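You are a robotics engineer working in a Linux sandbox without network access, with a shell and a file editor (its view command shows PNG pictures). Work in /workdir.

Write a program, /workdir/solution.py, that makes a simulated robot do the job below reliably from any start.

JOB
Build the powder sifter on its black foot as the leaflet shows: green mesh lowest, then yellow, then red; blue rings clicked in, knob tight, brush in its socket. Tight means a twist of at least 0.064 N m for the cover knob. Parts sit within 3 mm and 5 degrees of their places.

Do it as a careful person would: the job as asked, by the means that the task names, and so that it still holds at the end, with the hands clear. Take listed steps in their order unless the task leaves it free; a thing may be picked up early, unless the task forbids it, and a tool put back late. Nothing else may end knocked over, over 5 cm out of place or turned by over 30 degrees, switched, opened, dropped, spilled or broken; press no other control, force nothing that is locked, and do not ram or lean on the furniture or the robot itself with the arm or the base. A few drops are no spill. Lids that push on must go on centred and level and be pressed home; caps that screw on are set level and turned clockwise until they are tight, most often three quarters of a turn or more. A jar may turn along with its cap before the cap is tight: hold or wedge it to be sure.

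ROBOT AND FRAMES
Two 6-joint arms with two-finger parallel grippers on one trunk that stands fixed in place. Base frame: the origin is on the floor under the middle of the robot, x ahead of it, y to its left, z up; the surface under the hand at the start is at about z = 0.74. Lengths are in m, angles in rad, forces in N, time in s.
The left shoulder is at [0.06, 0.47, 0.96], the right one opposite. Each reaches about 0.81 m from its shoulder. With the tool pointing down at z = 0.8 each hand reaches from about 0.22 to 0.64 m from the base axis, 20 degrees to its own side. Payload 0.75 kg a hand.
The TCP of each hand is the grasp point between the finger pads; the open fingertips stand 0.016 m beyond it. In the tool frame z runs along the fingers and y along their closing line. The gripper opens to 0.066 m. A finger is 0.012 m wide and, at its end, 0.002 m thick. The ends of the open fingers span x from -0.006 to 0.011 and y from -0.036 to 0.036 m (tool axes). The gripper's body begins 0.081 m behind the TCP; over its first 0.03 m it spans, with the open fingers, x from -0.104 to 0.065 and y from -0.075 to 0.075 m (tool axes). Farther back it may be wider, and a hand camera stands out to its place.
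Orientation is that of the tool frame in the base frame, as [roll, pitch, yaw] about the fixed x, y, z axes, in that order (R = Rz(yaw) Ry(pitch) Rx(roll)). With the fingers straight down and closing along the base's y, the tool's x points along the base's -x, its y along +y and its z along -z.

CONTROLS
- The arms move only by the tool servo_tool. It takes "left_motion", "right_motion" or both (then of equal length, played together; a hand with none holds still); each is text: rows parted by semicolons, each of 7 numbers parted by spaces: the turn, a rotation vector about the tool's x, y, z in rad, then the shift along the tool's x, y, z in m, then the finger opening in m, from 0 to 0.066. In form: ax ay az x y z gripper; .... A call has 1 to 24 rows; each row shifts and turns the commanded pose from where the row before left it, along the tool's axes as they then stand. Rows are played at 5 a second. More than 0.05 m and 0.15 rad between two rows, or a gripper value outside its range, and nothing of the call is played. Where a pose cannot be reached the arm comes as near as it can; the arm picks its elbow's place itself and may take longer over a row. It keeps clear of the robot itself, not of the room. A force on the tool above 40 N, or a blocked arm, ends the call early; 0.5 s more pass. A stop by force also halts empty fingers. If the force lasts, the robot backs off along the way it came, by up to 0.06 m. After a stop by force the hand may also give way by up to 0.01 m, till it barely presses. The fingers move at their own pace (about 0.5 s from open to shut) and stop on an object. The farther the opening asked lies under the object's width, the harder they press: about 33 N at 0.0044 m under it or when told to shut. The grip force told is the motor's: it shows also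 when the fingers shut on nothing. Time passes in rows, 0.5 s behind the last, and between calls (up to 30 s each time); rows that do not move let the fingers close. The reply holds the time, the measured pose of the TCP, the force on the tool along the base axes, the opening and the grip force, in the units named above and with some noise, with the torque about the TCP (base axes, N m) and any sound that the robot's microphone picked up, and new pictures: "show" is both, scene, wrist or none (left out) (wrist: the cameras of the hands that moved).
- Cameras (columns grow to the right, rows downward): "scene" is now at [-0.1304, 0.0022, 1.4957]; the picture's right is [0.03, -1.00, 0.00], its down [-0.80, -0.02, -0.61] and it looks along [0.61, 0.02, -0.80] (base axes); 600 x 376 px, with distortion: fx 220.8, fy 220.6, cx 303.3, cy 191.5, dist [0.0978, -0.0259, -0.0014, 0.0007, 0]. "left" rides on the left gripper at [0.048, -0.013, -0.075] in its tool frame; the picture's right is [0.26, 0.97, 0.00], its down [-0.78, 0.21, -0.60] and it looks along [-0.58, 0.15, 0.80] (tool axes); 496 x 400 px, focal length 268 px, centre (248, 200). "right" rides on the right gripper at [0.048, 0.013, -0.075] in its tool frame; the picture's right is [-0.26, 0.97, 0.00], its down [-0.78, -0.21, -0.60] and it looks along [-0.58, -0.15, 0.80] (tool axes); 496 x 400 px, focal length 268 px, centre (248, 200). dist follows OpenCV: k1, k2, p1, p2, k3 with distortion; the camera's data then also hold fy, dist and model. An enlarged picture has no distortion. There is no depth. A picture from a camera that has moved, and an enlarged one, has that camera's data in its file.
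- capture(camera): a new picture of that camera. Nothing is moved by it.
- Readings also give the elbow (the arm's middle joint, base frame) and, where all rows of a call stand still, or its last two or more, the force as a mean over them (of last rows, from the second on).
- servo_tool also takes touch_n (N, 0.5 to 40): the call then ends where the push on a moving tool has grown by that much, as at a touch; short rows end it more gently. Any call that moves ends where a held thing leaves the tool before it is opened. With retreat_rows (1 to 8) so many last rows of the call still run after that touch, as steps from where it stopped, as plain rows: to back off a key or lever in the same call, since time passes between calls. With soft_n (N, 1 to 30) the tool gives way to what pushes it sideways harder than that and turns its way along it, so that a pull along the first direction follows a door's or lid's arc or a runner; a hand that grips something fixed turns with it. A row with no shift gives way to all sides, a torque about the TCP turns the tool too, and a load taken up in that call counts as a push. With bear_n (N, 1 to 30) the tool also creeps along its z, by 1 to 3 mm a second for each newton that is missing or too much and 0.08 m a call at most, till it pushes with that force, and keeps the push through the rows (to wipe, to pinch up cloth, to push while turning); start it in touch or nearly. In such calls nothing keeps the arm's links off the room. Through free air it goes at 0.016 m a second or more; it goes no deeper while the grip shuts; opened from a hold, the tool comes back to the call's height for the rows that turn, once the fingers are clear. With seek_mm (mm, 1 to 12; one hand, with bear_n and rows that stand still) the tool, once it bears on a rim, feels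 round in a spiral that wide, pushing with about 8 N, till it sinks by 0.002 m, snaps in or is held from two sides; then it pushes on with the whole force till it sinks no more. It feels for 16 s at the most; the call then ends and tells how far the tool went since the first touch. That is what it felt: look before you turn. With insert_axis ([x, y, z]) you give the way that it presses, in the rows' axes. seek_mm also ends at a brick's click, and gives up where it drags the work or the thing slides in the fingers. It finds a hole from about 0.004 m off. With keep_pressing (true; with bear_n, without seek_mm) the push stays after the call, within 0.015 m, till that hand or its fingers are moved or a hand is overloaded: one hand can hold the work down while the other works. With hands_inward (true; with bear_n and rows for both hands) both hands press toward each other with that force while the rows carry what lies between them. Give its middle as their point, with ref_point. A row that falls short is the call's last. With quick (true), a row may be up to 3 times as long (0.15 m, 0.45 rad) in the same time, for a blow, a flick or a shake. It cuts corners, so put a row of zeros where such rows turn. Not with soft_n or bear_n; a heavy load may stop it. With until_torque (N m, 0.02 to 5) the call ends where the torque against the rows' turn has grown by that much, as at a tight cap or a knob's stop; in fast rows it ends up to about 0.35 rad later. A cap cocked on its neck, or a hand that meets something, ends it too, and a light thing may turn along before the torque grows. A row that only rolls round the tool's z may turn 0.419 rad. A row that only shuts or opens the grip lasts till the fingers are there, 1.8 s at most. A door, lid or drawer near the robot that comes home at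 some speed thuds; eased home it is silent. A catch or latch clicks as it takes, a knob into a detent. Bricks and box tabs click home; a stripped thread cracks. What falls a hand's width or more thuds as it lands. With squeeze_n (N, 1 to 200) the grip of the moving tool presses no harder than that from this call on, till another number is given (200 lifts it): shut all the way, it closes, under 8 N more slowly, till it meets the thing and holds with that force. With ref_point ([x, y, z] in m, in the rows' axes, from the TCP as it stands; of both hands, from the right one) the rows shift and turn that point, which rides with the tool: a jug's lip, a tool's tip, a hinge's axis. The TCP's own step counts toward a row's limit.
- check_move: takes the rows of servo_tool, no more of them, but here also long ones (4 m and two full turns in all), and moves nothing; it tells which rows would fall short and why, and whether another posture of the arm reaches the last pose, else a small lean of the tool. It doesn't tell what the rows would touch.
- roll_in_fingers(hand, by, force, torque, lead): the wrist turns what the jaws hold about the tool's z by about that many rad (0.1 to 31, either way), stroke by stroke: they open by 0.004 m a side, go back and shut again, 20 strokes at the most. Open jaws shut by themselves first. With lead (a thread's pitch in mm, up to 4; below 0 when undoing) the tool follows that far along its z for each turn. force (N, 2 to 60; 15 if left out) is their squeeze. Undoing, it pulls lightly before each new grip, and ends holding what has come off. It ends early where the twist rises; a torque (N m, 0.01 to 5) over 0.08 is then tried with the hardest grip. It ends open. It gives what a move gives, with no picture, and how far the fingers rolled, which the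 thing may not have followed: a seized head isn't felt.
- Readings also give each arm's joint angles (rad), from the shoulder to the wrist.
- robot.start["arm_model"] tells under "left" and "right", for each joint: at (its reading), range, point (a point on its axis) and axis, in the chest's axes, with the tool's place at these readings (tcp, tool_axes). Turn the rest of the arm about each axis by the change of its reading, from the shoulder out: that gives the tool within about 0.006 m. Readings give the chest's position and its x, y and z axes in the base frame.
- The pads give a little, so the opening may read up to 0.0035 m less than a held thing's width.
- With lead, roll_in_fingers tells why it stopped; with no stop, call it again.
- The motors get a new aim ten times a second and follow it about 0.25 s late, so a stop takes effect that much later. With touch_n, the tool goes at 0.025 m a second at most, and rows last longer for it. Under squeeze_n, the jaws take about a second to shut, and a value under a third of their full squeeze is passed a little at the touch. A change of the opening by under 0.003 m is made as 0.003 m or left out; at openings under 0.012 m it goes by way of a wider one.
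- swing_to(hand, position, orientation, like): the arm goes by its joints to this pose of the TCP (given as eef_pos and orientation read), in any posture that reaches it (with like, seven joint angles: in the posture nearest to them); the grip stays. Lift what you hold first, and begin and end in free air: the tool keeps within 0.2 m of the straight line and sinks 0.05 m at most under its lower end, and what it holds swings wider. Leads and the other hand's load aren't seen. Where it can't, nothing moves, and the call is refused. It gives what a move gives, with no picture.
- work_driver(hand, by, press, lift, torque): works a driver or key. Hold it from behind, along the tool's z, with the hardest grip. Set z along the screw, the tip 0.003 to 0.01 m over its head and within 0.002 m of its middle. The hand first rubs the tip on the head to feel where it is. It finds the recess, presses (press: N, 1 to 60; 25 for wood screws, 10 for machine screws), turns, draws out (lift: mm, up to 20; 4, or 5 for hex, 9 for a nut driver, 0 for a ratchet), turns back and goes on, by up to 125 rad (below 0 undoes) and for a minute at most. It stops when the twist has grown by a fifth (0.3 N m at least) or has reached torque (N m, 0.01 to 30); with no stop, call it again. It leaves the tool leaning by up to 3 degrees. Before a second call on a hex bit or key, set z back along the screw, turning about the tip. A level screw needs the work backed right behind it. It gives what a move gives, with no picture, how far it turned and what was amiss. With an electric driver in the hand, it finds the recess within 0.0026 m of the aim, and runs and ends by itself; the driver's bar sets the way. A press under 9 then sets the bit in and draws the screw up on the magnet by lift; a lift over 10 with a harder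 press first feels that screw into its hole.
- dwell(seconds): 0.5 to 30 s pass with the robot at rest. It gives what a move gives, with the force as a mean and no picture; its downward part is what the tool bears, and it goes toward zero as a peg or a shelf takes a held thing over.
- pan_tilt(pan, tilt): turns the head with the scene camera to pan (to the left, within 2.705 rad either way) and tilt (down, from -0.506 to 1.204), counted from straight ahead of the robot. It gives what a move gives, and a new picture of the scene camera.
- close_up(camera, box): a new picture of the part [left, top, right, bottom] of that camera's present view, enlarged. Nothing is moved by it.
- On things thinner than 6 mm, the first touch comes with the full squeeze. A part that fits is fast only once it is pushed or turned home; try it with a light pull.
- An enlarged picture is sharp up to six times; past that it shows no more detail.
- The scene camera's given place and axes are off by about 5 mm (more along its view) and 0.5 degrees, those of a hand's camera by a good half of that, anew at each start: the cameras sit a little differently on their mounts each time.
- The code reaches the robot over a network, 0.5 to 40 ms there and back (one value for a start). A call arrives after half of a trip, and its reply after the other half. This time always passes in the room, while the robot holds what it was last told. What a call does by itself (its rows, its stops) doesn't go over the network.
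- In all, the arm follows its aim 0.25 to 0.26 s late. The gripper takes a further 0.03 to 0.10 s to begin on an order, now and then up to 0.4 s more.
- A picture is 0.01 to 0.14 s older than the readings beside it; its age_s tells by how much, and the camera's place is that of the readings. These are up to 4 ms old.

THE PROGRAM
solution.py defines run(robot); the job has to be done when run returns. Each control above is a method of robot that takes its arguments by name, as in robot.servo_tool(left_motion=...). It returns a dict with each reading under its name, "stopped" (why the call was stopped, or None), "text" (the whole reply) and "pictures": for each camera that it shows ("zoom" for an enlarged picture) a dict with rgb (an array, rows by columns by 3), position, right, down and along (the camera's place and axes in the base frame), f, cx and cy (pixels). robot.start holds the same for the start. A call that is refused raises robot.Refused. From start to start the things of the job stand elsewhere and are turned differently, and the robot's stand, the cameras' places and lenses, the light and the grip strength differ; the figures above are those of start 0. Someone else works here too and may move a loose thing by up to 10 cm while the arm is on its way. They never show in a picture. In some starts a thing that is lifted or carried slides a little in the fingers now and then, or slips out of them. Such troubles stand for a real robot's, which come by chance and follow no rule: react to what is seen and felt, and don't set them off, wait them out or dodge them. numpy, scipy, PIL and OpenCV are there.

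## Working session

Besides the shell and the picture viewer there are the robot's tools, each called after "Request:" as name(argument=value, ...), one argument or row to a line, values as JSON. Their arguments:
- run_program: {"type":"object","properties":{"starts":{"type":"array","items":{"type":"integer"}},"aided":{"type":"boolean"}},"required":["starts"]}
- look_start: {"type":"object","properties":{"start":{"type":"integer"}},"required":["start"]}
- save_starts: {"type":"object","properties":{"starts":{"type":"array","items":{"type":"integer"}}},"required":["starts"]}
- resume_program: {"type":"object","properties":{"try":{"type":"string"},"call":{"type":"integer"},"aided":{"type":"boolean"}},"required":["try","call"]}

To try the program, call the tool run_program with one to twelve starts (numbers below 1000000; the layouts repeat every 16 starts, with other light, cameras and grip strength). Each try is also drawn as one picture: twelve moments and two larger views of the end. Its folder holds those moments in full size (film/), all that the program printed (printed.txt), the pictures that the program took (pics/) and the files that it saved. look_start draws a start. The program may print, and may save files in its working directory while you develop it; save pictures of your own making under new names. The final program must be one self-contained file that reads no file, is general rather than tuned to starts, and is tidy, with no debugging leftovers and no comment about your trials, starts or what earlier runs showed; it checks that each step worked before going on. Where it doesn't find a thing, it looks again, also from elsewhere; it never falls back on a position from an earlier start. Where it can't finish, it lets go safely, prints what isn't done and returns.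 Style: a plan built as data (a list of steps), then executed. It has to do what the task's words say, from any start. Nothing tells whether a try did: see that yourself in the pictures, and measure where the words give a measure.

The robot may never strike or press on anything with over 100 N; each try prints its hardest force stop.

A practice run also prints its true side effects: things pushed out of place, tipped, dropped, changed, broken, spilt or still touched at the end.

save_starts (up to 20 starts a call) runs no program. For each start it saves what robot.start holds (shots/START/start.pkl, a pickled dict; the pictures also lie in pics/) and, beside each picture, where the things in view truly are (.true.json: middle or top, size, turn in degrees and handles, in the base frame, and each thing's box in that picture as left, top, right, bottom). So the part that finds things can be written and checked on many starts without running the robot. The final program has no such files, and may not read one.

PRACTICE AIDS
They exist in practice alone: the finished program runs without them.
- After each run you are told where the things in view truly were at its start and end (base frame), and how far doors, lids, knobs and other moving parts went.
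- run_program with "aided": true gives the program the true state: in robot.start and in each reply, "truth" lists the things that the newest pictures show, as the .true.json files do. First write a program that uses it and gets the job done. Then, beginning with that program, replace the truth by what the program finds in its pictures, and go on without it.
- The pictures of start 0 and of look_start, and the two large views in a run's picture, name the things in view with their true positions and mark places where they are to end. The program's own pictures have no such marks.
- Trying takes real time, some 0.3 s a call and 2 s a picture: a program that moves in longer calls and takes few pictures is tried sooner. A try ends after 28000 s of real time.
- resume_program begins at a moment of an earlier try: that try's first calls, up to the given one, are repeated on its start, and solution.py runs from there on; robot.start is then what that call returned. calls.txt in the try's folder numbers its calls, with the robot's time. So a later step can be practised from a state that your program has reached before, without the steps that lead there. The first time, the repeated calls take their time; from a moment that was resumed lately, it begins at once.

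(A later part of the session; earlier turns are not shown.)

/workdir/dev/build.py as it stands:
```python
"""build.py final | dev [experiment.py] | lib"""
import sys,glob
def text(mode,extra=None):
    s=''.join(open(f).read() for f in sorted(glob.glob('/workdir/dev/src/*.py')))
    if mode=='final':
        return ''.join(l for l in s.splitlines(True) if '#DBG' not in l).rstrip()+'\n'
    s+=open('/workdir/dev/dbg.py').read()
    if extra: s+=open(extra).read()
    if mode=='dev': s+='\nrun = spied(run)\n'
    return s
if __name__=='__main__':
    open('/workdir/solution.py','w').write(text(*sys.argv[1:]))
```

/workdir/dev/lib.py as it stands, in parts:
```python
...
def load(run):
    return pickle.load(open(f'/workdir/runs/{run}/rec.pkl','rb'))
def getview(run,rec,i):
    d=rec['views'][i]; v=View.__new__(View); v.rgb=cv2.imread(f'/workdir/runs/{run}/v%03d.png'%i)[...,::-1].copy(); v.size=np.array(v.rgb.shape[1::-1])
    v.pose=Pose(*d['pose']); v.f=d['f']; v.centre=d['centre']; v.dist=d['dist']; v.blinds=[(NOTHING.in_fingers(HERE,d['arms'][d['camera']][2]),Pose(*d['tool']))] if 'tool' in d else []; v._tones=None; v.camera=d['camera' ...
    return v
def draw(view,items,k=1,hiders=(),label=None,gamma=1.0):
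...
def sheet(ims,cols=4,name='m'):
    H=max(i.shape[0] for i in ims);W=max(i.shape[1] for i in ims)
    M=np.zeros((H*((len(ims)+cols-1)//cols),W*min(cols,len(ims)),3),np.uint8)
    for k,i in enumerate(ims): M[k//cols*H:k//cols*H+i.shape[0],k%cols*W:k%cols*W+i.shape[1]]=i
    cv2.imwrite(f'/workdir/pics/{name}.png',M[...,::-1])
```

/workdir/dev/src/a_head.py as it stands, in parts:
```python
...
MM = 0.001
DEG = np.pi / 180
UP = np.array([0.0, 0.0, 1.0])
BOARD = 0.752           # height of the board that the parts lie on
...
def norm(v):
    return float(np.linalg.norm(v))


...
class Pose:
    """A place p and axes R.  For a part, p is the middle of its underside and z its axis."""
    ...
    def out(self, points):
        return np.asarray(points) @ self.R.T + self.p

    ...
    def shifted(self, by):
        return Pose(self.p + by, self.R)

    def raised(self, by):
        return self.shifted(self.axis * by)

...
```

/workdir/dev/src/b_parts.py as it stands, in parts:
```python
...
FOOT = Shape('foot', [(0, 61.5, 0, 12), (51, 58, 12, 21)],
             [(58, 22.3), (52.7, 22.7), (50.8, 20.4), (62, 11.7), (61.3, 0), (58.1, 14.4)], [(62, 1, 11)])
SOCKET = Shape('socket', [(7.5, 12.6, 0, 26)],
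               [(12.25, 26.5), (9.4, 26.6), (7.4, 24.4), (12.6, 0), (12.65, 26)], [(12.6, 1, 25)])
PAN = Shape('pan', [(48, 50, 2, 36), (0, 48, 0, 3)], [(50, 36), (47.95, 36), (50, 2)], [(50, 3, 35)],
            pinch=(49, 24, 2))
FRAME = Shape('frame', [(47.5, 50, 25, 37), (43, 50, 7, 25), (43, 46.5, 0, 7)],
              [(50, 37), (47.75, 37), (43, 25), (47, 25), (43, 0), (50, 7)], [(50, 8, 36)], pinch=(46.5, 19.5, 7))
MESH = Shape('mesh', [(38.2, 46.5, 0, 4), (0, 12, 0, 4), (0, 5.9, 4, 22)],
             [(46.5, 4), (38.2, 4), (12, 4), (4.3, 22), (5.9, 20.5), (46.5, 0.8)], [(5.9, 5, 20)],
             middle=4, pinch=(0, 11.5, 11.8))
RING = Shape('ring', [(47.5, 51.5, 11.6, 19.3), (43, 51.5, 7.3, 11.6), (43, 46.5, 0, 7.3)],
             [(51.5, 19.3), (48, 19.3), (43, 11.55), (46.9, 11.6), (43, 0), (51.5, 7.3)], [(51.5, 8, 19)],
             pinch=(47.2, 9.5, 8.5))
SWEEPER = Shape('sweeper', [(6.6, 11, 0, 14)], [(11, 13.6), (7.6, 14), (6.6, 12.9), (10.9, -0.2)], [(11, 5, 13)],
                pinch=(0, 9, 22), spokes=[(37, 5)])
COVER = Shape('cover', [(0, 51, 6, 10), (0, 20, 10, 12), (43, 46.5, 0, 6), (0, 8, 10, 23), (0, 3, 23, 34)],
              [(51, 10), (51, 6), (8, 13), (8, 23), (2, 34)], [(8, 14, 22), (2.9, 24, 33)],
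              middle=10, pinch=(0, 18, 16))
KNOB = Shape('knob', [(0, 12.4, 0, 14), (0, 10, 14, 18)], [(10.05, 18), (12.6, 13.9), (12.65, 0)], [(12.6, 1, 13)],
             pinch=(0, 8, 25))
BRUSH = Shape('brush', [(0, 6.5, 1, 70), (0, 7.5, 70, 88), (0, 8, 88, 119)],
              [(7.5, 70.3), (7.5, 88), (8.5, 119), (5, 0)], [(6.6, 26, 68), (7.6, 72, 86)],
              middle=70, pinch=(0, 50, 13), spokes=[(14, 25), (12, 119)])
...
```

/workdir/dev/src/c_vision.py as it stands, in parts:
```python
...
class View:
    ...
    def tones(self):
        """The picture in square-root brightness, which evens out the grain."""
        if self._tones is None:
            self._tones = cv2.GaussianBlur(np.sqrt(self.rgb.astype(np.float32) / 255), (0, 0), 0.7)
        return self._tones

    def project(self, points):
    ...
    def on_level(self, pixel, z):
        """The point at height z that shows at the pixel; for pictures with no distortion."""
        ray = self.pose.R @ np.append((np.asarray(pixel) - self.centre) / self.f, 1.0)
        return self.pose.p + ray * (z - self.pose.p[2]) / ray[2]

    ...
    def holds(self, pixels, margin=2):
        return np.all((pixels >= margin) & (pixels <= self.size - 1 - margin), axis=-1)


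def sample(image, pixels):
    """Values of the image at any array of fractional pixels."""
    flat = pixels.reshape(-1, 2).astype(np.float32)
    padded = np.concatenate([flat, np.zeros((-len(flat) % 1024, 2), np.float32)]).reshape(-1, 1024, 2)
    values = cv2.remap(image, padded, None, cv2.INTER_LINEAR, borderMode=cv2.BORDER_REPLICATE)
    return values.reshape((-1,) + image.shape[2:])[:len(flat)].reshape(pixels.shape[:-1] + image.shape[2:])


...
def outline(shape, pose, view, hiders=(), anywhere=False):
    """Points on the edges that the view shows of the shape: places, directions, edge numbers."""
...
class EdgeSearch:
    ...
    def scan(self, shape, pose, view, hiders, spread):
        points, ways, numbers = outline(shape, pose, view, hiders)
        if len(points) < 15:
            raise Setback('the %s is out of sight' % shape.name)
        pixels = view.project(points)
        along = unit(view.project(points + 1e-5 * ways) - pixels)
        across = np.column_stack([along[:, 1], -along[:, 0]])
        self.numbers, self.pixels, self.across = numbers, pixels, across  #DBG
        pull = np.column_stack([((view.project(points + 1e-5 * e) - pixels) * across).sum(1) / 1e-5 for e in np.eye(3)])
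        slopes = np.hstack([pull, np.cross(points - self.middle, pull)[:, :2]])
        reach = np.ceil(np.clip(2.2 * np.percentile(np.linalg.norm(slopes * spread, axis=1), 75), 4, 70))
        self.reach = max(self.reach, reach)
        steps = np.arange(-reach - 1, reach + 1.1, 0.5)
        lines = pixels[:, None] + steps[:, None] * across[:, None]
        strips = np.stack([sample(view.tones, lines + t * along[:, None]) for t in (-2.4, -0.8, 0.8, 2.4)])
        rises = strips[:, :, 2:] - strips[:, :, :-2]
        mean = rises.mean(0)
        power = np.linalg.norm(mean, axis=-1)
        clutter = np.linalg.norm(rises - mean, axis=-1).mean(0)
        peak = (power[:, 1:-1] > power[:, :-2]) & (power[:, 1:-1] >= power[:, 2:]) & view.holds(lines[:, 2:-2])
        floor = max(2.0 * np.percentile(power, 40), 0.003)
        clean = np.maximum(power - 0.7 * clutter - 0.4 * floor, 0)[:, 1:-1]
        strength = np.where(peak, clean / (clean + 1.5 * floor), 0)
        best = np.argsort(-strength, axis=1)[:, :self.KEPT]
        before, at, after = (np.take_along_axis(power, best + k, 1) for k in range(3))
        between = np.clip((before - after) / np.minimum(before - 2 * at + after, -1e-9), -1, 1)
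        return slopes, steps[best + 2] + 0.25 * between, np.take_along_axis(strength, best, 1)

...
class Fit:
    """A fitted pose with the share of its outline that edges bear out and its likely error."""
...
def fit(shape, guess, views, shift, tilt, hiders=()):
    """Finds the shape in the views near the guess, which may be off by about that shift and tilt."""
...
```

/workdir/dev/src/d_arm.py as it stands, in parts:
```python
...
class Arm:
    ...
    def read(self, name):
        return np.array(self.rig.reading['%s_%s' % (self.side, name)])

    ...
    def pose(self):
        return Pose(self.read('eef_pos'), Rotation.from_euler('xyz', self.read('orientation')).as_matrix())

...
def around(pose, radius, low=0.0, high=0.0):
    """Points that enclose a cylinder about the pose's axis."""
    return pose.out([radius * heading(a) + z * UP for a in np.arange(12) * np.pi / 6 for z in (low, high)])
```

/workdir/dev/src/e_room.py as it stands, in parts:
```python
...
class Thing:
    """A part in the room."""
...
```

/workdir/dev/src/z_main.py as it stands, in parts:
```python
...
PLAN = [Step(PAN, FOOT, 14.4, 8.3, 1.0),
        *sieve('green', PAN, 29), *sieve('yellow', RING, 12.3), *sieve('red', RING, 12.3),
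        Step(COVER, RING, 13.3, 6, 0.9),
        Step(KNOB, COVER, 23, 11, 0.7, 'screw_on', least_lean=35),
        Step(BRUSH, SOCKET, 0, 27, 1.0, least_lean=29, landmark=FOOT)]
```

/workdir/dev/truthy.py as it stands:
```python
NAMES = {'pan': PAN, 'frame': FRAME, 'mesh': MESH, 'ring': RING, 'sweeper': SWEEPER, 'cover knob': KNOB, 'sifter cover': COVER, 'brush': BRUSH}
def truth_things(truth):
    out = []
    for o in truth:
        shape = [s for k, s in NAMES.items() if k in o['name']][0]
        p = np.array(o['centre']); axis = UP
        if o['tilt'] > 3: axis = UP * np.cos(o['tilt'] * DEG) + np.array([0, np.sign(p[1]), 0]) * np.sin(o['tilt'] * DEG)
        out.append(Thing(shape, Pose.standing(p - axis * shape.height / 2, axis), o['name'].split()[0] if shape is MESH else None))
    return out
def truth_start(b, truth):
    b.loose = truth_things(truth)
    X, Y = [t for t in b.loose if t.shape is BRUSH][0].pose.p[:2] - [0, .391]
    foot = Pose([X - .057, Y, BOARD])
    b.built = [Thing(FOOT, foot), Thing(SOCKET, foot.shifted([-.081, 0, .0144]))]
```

View /workdir/pics/m.png

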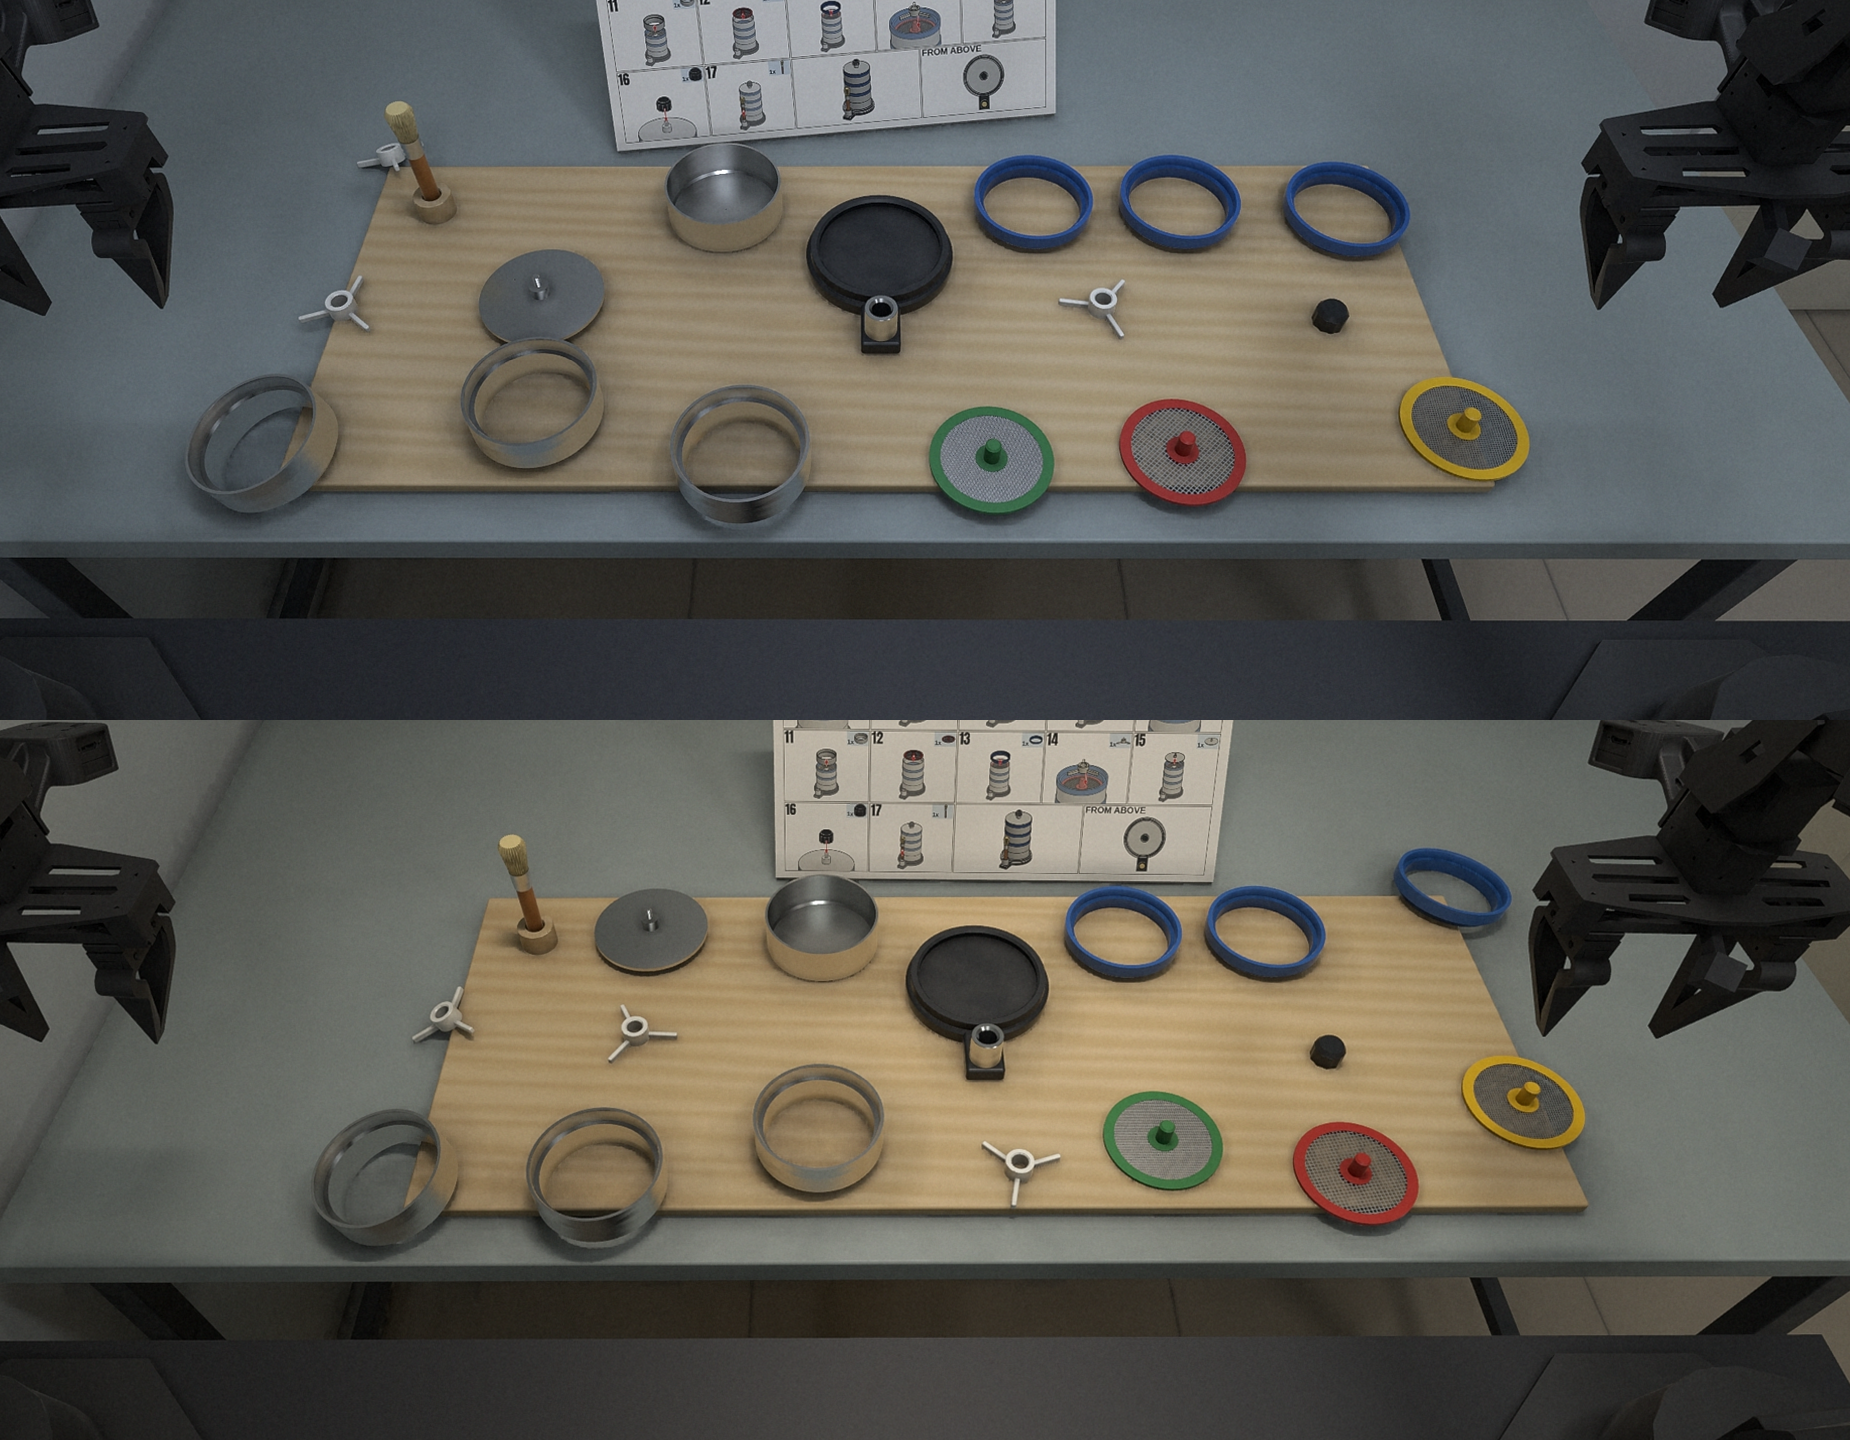

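```bash
cd /workdir/dev; cat > src/f_survey.py <<'E'


# ------------------------------------------------------------------ survey

class Survey:
    """Finds loose parts anywhere in a view, by their colour or roundness on a map and then by their outline."""
    CORNER, CELL, CELLS = np.array([0.14, -0.72]), 1.5 * MM, (460, 920)
    TINTS = {'blue': (-1, 0, 1, 0.27), 'green': (-1, 1, 0, 0.12), 'red': (1, -1, 0, 0.3), 'yellow': (0, 1, -1, 0.26)}

    def __init__(self, view, known):
        self.view, self.known = view, list(known)
        rgb = cv2.GaussianBlur(view.rgb.astype(np.float32), (0, 0), 1.0)
        cells = np.moveaxis(np.indices(self.CELLS), 0, -1) * self.CELL + self.CORNER
        self.pixels = view.project(np.dstack([cells, np.full(self.CELLS, BOARD + 0.01)]))
        self.map = sample(rgb, self.pixels)

    def free(self):
        """The cells that the view shows and no known thing covers."""
        shown = np.ones(self.view.rgb.shape[:2], np.float32)
        for thing in self.known:
            radius, top = thing.shape.tubes[:, 1].max() + 2 * MM, thing.shape.height
            hull = cv2.convexHull(self.view.project(around(thing.pose, radius * 1.035, 0, top)).round().astype(np.int32))
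            cv2.fillConvexPoly(shown, hull, 0)
        return sample(shown, self.pixels) * self.view.holds(self.pixels)

    def over(self, values, inner, outer, winding=0):
        """The mean of the values over an annulus about each cell, times a wave that winds round it."""
        x, y = (np.indices((2 * int(outer / self.CELL) + 1,) * 2) - int(outer / self.CELL)) * self.CELL
        ring = (np.hypot(x, y) >= inner) & (np.hypot(x, y) <= outer)
        kernel = ring * np.exp(-1j * winding * np.arctan2(y, x)) / ring.sum()
        return sum(cv2.filter2D(np.float32(a), -1, np.float32(b), borderType=cv2.BORDER_CONSTANT)
                   for a, b in ((values.real, kernel.real), (-values.imag, kernel.imag))[:1 + bool(winding)])

    def evidence(self, shape, colour):
        """How much each cell looks like the middle of such a part."""
        free = self.free()
        shares = self.map / (self.map.sum(-1, keepdims=True) + 25)
        if shape in (RING, MESH):
            *weights, least = self.TINTS[colour or 'blue']
            return self.over(np.clip((shares @ weights / least - 0.8) * 4, 0, 1) * free, 0.034, 0.06)
        if shape is BRUSH:
            return self.over(((shares[..., 0] > 0.5) & (shares[..., 1] > 0.25) & (shares[..., 1] < 0.34)) * free, 0, 0.02)
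        if shape is SWEEPER:
            white = np.log(self.map.min(-1) + 10)
            standing_out = cv2.morphologyEx(white, cv2.MORPH_TOPHAT, np.ones((21, 21), np.uint8))
            return self.over(np.clip(standing_out - 0.2, 0, 0.4) * free, 0.004, 0.014)
        if shape in (FOOT, KNOB):
            light = np.log(self.map.max(-1) + 10)
            size = int(3.6 * shape.radius / self.CELL) | 1
            dark = np.clip(cv2.morphologyEx(light, cv2.MORPH_BLACKHAT, np.ones((size, size), np.uint8)) - 0.3, 0, 0.5)
            return self.over(dark * free, 0, shape.radius) - self.over(dark * free, 1.4 * shape.radius, 1.8 * shape.radius)
        gy, gx = (cv2.Sobel(np.sqrt(self.map), cv2.CV_32F, *order) for order in ((1, 0), (0, 1)))
        slants, power = ((gx + 1j * gy) ** 2).sum(-1), (gx * gx + gy * gy).sum(-1)
        return self.over(slants / (power + 12 * np.median(power)) * free, 0.04, 0.06, 2)

    def places(self, shape, colour, count):
        """The likeliest poses of an upright part."""
        evidence = self.evidence(shape, colour)
        apart_by = np.ones((int(1.5 * max(shape.radius, 0.02) / self.CELL) | 1,) * 2, np.uint8)
        tops = np.argwhere((evidence == cv2.dilate(evidence, apart_by)) & (evidence > 0.02))
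        tops = tops[np.argsort(-evidence[tuple(tops.T)])[:count]]
        height = 0.045 if shape is BRUSH else 0.6 * shape.middle
        log('   evidence', shape.name, colour, evidence[tuple(tops.T)])  #DBG
        return [Pose(self.view.on_level(self.pixels[tuple(top)], BOARD + height) - height * UP) for top in tops]

    def fitted(self, shape, guess):
        hiders = [(thing.shape, thing.pose) for thing in self.known]
        tilt = (0.5 if shape in (FOOT, BRUSH) else 8) * DEG
        shift = np.array([1, 1, 0.3]) * min(0.4 * shape.radius, 0.01) * (3 if shape is BRUSH else 1)
        try:
            return fit(shape, guess, [self.view], shift, tilt, hiders)
        except Setback:
            return Fit(guess, 0.0, 0, None)

    def search(self, kinds):
        """Finds parts of the listed kinds (shape, colour), which look alike on the map."""
        kinds, options, things = list(kinds), [], []
        for shape, colour in dict.fromkeys(kinds):
            for place in self.places(shape, colour, len(kinds) + 2):
                found = self.fitted(shape, place)
                log('   option', shape.name, place.p[:2], found.pose.p, '%.0f deg %.2f n %d' % (found.pose.tilt / DEG, found.score, found.count))  #DBG
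                options.append((found.score, Thing(shape, found.pose, colour)))
        for score, thing in sorted(options, key=lambda option: -option[0]):
            clear = all(norm((thing.middle - other.middle)[:2]) > 0.8 * (thing.shape.radius + other.shape.radius)
                        for other in things)
            if score > 0.3 and clear and (thing.shape, thing.colour) in kinds:
                kinds.remove((thing.shape, thing.colour))
                things.append(thing)
        self.known += things
        return things

    def search_all(self, kinds):
        """Finds what it can of the listed kinds, the plainest first."""
        groups = [[kind for kind in kinds if kind == (MESH, colour)] for colour in self.TINTS]
        groups += [[kind for kind in kinds if kind[0] in alike]
                   for alike in ([RING], [BRUSH], [PAN, FRAME, COVER], [KNOB], [SWEEPER])]
        return [thing for group in groups for thing in self.search(group)]
E
cat > t12.py <<'E'
"""t12.py RUN... : survey on the saved panorama, against the truth"""
from lib import *
import time
exec(open('truthy.py').read())
verbose='-v' in sys.argv
def log(*a):
    if verbose and 'fit#' not in str(a[0]): print(*a)
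ims=[]
for run in [a for a in sys.argv[1:] if a[0]!='-']:
    rec=load(run); i=[k for k,v in enumerate(rec['views']) if v['camera']=='scene' and v['f'][0]==1150][0]
    v=getview(run,rec,i); t=time.time()
    s=Survey(v,[]); foot=s.search([(FOOT,None)])
    s.known.append(Thing(SOCKET,foot[0].pose.shifted([-.081,0,.0144])))
    things=s.search_all([(p.shape,p.colour) for p in PLAN])
    import json
    tr=json.load(open('/workdir/shots/%d/pics/000_scene.true.json'%(int(run.split('start')[1])%16)))
    T=truth_things(tr); out=[]; 
    errs=[]
    for o in T:
        c=[x for x in things if x.shape is o.shape and x.colour==o.colour]
        x=min(c,key=lambda x:norm((x.pose.p-o.pose.p)[:2]),default=None)
        errs.append((o,x,None if x is None else (x.pose.raised(x.shape.height/2).p-o.pose.raised(x.shape.height/2).p)*1e3))
    med=np.median([e for o,x,e in errs if x],axis=0)
    for o,x,e in errs:
        if x is None: out.append('MISSING %s %s'%(o.shape.name,o.pose.p[:2]))
        elif norm(e-med)>(12 if o.shape is SWEEPER else 7) or abs(x.pose.tilt-o.pose.tilt)>5*DEG: out.append('%s d%s tilt %.0f/%.0f'%(o.shape.name,np.round(e-med),x.pose.tilt/DEG,o.pose.tilt/DEG))
    print(run,'%.1fs'%(time.time()-t),len(things),'foot',foot[0].pose.p,'bias',np.round(med),out)
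    ims.append(draw(v,[(x.shape,x.pose) for x in foot+things])[60:600,350:1950])
sheet(ims[:3],1)
E
python t12.py -v 016_start2
```

```text
Traceback (most recent call last):
  File "/workdir/dev/t12.py", line 17, in <module>
    T=truth_things(tr); out=[];
  File "<string>", line 5, in truth_things
TypeError: string indices must be integers, not 'str'
```

```bash
cd /workdir/dev; sed -i "s|    T=truth_things(tr); out=\[\]; |    tr=[x for x in tr.values() if isinstance(x,list)][0] if 'things' not in tr else tr['things']; T=truth_things(tr); out=[]|" t12.py; sed -i "s|^def log(\*a):|_v=verbose\ndef log(*a):|" t12.py; python - <<'E'
s=open('/workdir/dev/t12.py').read()
s=s.replace("ims=[]\nfor run","import lib; lib.log=log\nims=[]\nfor run")
open('/workdir/dev/t12.py','w').write(s)
E
python t12.py -v 016_start2
```

```text
   evidence foot None [0.4503 0.2986 0.2709]
   option foot [ 0.5277 -0.0239] [ 0.5313 -0.0255  0.7604] 0 deg 0.43 n 384
   option foot [ 0.1869 -0.6128] [ 0.1855 -0.6169  0.7516] 0 deg 0.13 n 409
   option foot [ 0.5875 -0.6756] [ 0.5972 -0.6676  0.752 ] 0 deg 0.14 n 349
   evidence mesh green [0.2748 0.2748 0.2748]
   option mesh [ 0.3337 -0.1106] [ 0.3333 -0.1067  0.7566] 1 deg 0.55 n 228
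   option mesh [ 0.3337 -0.1091] [ 0.3333 -0.1067  0.7567] 1 deg 0.55 n 228
   option mesh [ 0.3337 -0.1076] [ 0.3332 -0.1067  0.7567] 1 deg 0.55 n 228
   evidence mesh red [0.2205 0.2205 0.2205]
   option mesh [ 0.3398 -0.2561] [ 0.3405 -0.2517  0.7564] 1 deg 0.43 n 228
   option mesh [ 0.3398 -0.2546] [ 0.3405 -0.2517  0.7564] 1 deg 0.43 n 228
   option mesh [ 0.3398 -0.2531] [ 0.3405 -0.2517  0.7565] 1 deg 0.43 n 228
   evidence mesh yellow [0.2012 0.2012 0.2012]
   option mesh [ 0.361  -0.4774] [ 0.3619 -0.4718  0.756 ] 1 deg 0.49 n 222
   option mesh [ 0.361  -0.4759] [ 0.3619 -0.4718  0.756 ] 1 deg 0.49 n 222
   option mesh [ 0.361  -0.4744] [ 0.3618 -0.4717  0.7561] 1 deg 0.49 n 222
   evidence ring None [0.3814 0.3645 0.3378 0.3378 0.3378]
   option ring [ 0.5914 -0.443 ] [ 0.5873 -0.4381  0.7557] 1 deg 0.31 n 284
   option ring [ 0.6004 -0.2949] [ 0.5961 -0.2926  0.7559] 1 deg 0.32 n 286
   option ring [ 0.6004 -0.1676] [ 0.5962 -0.1628  0.7557] 1 deg 0.33 n 286
   option ring [ 0.6004 -0.1661] [ 0.5962 -0.1628  0.7557] 1 deg 0.33 n 286
   option ring [ 0.6004 -0.1646] [ 0.5962 -0.1627  0.7558] 1 deg 0.33 n 286
   evidence brush None []
   evidence pan None [0.4693 0.4492 0.3234 0.3104 0.2803 0.2204 0.2179]
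   option pan [0.3631 0.2392] [0.3769 0.243  0.7531] 2 deg 0.30 n 213
   option pan [0.3395 0.0827] [0.3308 0.0803 0.7531] 2 deg 0.31 n 219
   option pan [0.4783 0.251 ] [0.4708 0.2484 0.7514] 2 deg 0.27 n 199
   option pan [0.3365 0.4355] [0.3395 0.433  0.7552] 11 deg 0.36 n 218
   option pan [0.5787 0.1092] [0.5959 0.111  0.7595] 29 deg 0.26 n 184
   option pan [ 0.7543 -0.1565] [ 0.7509 -0.1632  0.752 ] 7 deg 0.26 n 168
   option pan [0.7027 0.1801] [0.7086 0.1825 0.7514] 4 deg 0.24 n 173
   evidence frame None [0.4693 0.4492 0.3234 0.3104 0.2803 0.2204 0.2179]
   option frame [0.3627 0.239 ] [0.3717 0.2398 0.7588] 0 deg 0.36 n 331
   option frame [0.3391 0.0826] [0.3262 0.0792 0.758 ] 1 deg 0.31 n 348
   option frame [0.4778 0.2508] [0.4702 0.2481 0.7511] 2 deg 0.24 n 303
   option frame [0.3361 0.4352] [0.3376 0.4309 0.7571] 11 deg 0.45 n 328
   option frame [0.5781 0.1092] [0.5759 0.1089 0.753 ] 9 deg 0.21 n 289
   option frame [ 0.7536 -0.1564] [ 0.7614 -0.1591  0.7529] 12 deg 0.24 n 256
   option frame [0.702 0.18 ] [0.7145 0.1829 0.7543] 18 deg 0.22 n 269
   evidence cover None [0.4693 0.4492 0.3234 0.3104 0.2803 0.2204 0.2179]
   option cover [0.3737 0.2443] [0.3794 0.2436 0.7537] 9 deg 0.35 n 171
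   option cover [0.3496 0.0845] [0.3477 0.0845 0.7523] 1 deg 0.31 n 172
   option cover [0.4914 0.2564] [0.4909 0.2571 0.7542] 1 deg 0.32 n 163
   option cover [0.3466 0.4449] [0.3438 0.4381 0.7524] 10 deg 0.31 n 174
   option cover [0.5939 0.1116] [0.5929 0.1087 0.7519] 2 deg 0.26 n 155
   option cover [ 0.7734 -0.1599] [ 0.7803 -0.1687  0.753 ] 7 deg 0.26 n 144
   option cover [0.7206 0.184 ] [0.7305 0.1859 0.7529] 8 deg 0.24 n 146
   evidence knob None [0.4337 0.4103 0.3312]
   option knob [ 0.4678 -0.3956] [ 0.4719 -0.3978  0.7523] 3 deg 0.58 n 47
   option knob [0.6551 0.6458] [0.6542 0.6427 0.7516] 2 deg 0.18 n 43
   option knob [ 0.5488 -0.6922] [ 0.5513 -0.6932  0.7523] 3 deg 0.24 n 44
   evidence sweeper None [0.3493 0.3387 0.3235 0.2895 0.276 ]
   option sweeper [ 0.7795 -0.1338] [ 0.7807 -0.1422  0.7523] 4 deg 0.26 n 54
   option sweeper [ 0.2142 -0.6299] [ 0.2116 -0.6263  0.7517] 2 deg 0.18 n 58
   option sweeper [ 0.7088 -0.009 ] [ 0.7085 -0.0099  0.752 ] 1 deg 0.22 n 54
   option sweeper [ 0.2744 -0.233 ] [ 0.2772 -0.2322  0.7521] 2 deg 0.18 n 59
   option sweeper [0.2157 0.5803] [0.2141 0.5811 0.752 ] 1 deg 0.20 n 59
016_start2 3.3s 11 foot [ 0.5313 -0.0255  0.7604] bias [ -7. -18.   4.] ['MISSING pan [0.6   0.125]', 'MISSING sweeper [0.666  0.4352]', 'MISSING sweeper [0.483 0.44 ]', 'MISSING sweeper [ 0.489 -0.184]', 'MISSING brush [0.6   0.381]', 'knob d[ 5. -5. -4.] tilt 3/0']
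```

```bash
cd /workdir/dev; python - <<'E'
import cv2,numpy as np
a=cv2.imread('/workdir/runs/016_start2/v008.png')[80:530,400:1100]
b=cv2.imread('/workdir/runs/016_start4/v008.png')[80:530,400:1100]
cv2.imwrite('/workdir/pics/m.png',cv2.resize(np.vstack([a,b]),None,fx=1.6,fy=1.6,interpolation=cv2.INTER_CUBIC))
E
```

```text
(no output)
```

View /workdir/pics/m.png

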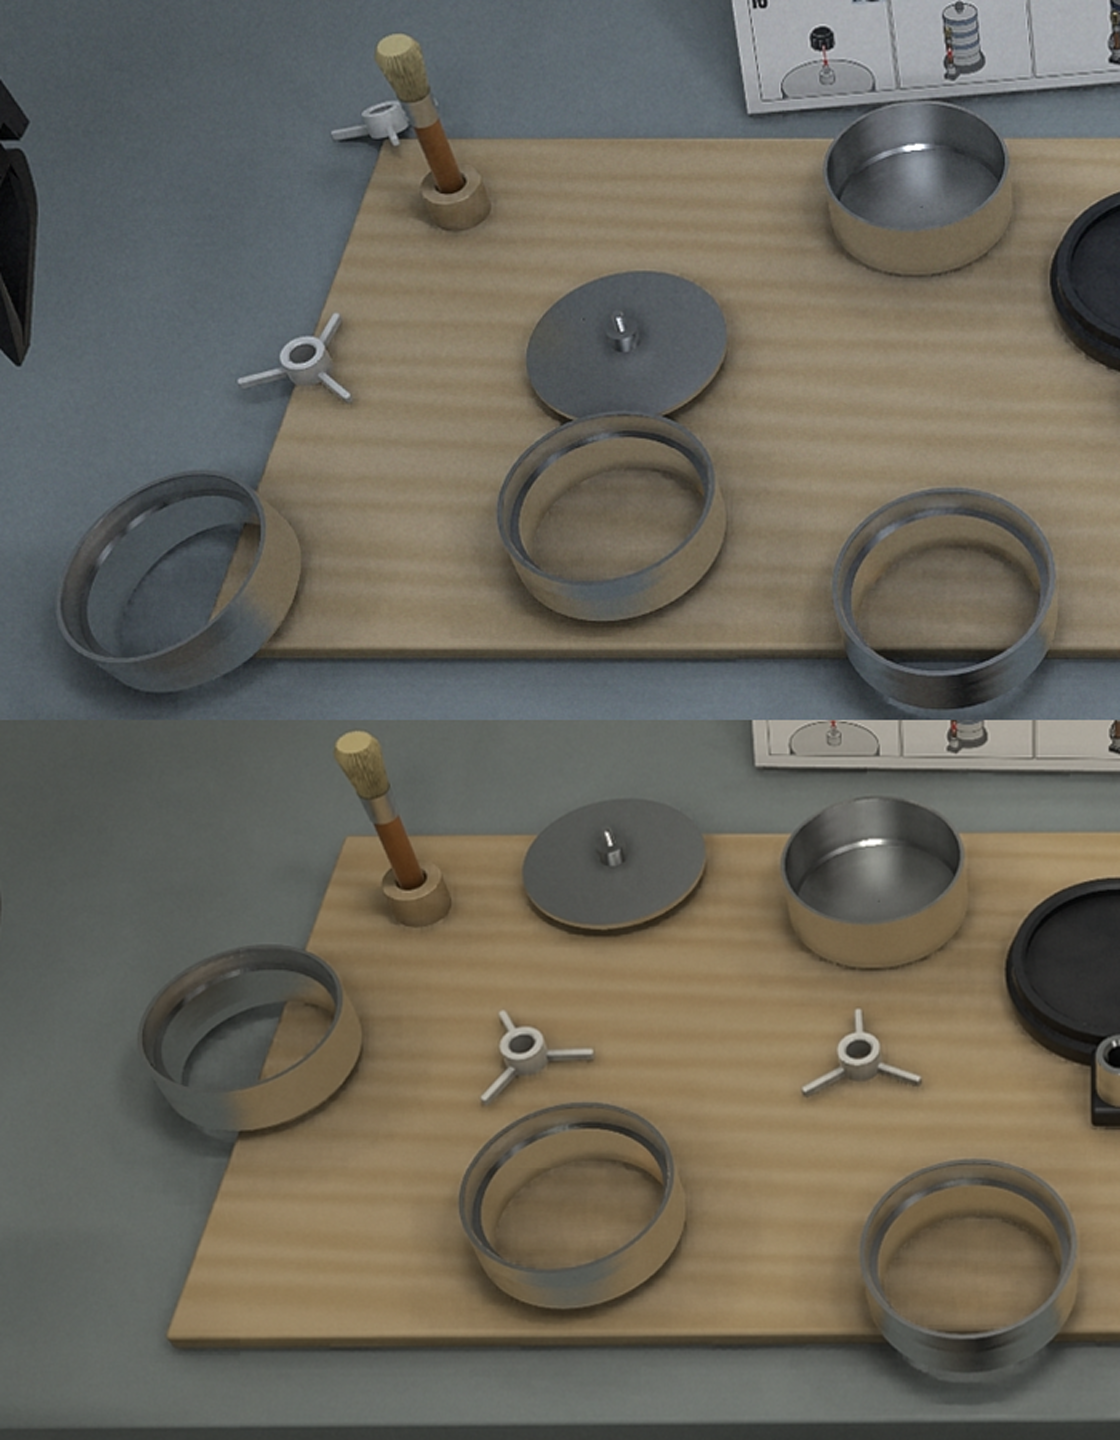

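```bash
cd /workdir/dev; cat > t13.py <<'E'
from lib import *
import lib
floors=[]
src=open('src/c_vision.py').read().replace("        clean = np.maximum","        floors.append(floor)\n        clean = np.maximum")
lib.floors=floors; exec(src,lib.__dict__)
S={s.name:s for s in (FOOT,PAN,FRAME,RING,MESH,SWEEPER,COVER,KNOB)}
def grain(v): return np.percentile(np.linalg.norm(v.tones[:,2:]-v.tones[:,:-2],axis=-1)[::3,::3],40)/2
for run in ('014_start6','014_start10'):
    rec=load(run)
    for f in rec['fits'][2:90:9]:
        if f['shape'] not in S: continue
        v=getview(run,rec,f['view']); r=lib.fit(S[f['shape']],Pose(*f['pose']),[v],1*MM,1*DEG)
        print(run,f['shape'],'floor %.4f grain %.4f'%(floors[-1],grain(v)),'%.2f'%r.score)
for s,p in ((2,[.3717,.2398,.7588]),):
    run=f'016_start{s}'; v=getview(run,load(run),8); r=lib.fit(FRAME,Pose(p),[v],1*MM,1*DEG); print('floor %.4f grain %.4f'%(floors[-1],grain(v)),r.score)
E
python t13.py
```

```text
014_start6 pan floor 0.0156 grain 0.0032 0.66
014_start6 foot floor 0.0041 grain 0.0023 0.14
014_start6 pan floor 0.0182 grain 0.0028 0.55
014_start6 pan floor 0.0230 grain 0.0043 0.26
014_start6 frame floor 0.0172 grain 0.0042 0.63
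014_start6 frame floor 0.0276 grain 0.0045 0.57
014_start6 mesh floor 0.0180 grain 0.0048 0.53
014_start6 frame floor 0.0175 grain 0.0046 0.50
014_start6 ring floor 0.0353 grain 0.0046 0.55
014_start6 sweeper floor 0.0050 grain 0.0017 0.16
014_start10 pan floor 0.0148 grain 0.0037 0.58
014_start10 pan floor 0.0144 grain 0.0040 0.64
014_start10 pan floor 0.0176 grain 0.0043 0.62
014_start10 frame floor 0.0139 grain 0.0042 0.64
014_start10 frame floor 0.0169 grain 0.0041 0.56
014_start10 mesh floor 0.0218 grain 0.0050 0.59
014_start10 mesh floor 0.0157 grain 0.0043 0.24
014_start10 mesh floor 0.0132 grain 0.0040 0.43
014_start10 frame floor 0.0169 grain 0.0046 0.24
014_start10 ring floor 0.0189 grain 0.0044 0.23
floor 0.0304 grain 0.0033 0.3622322358639208
```

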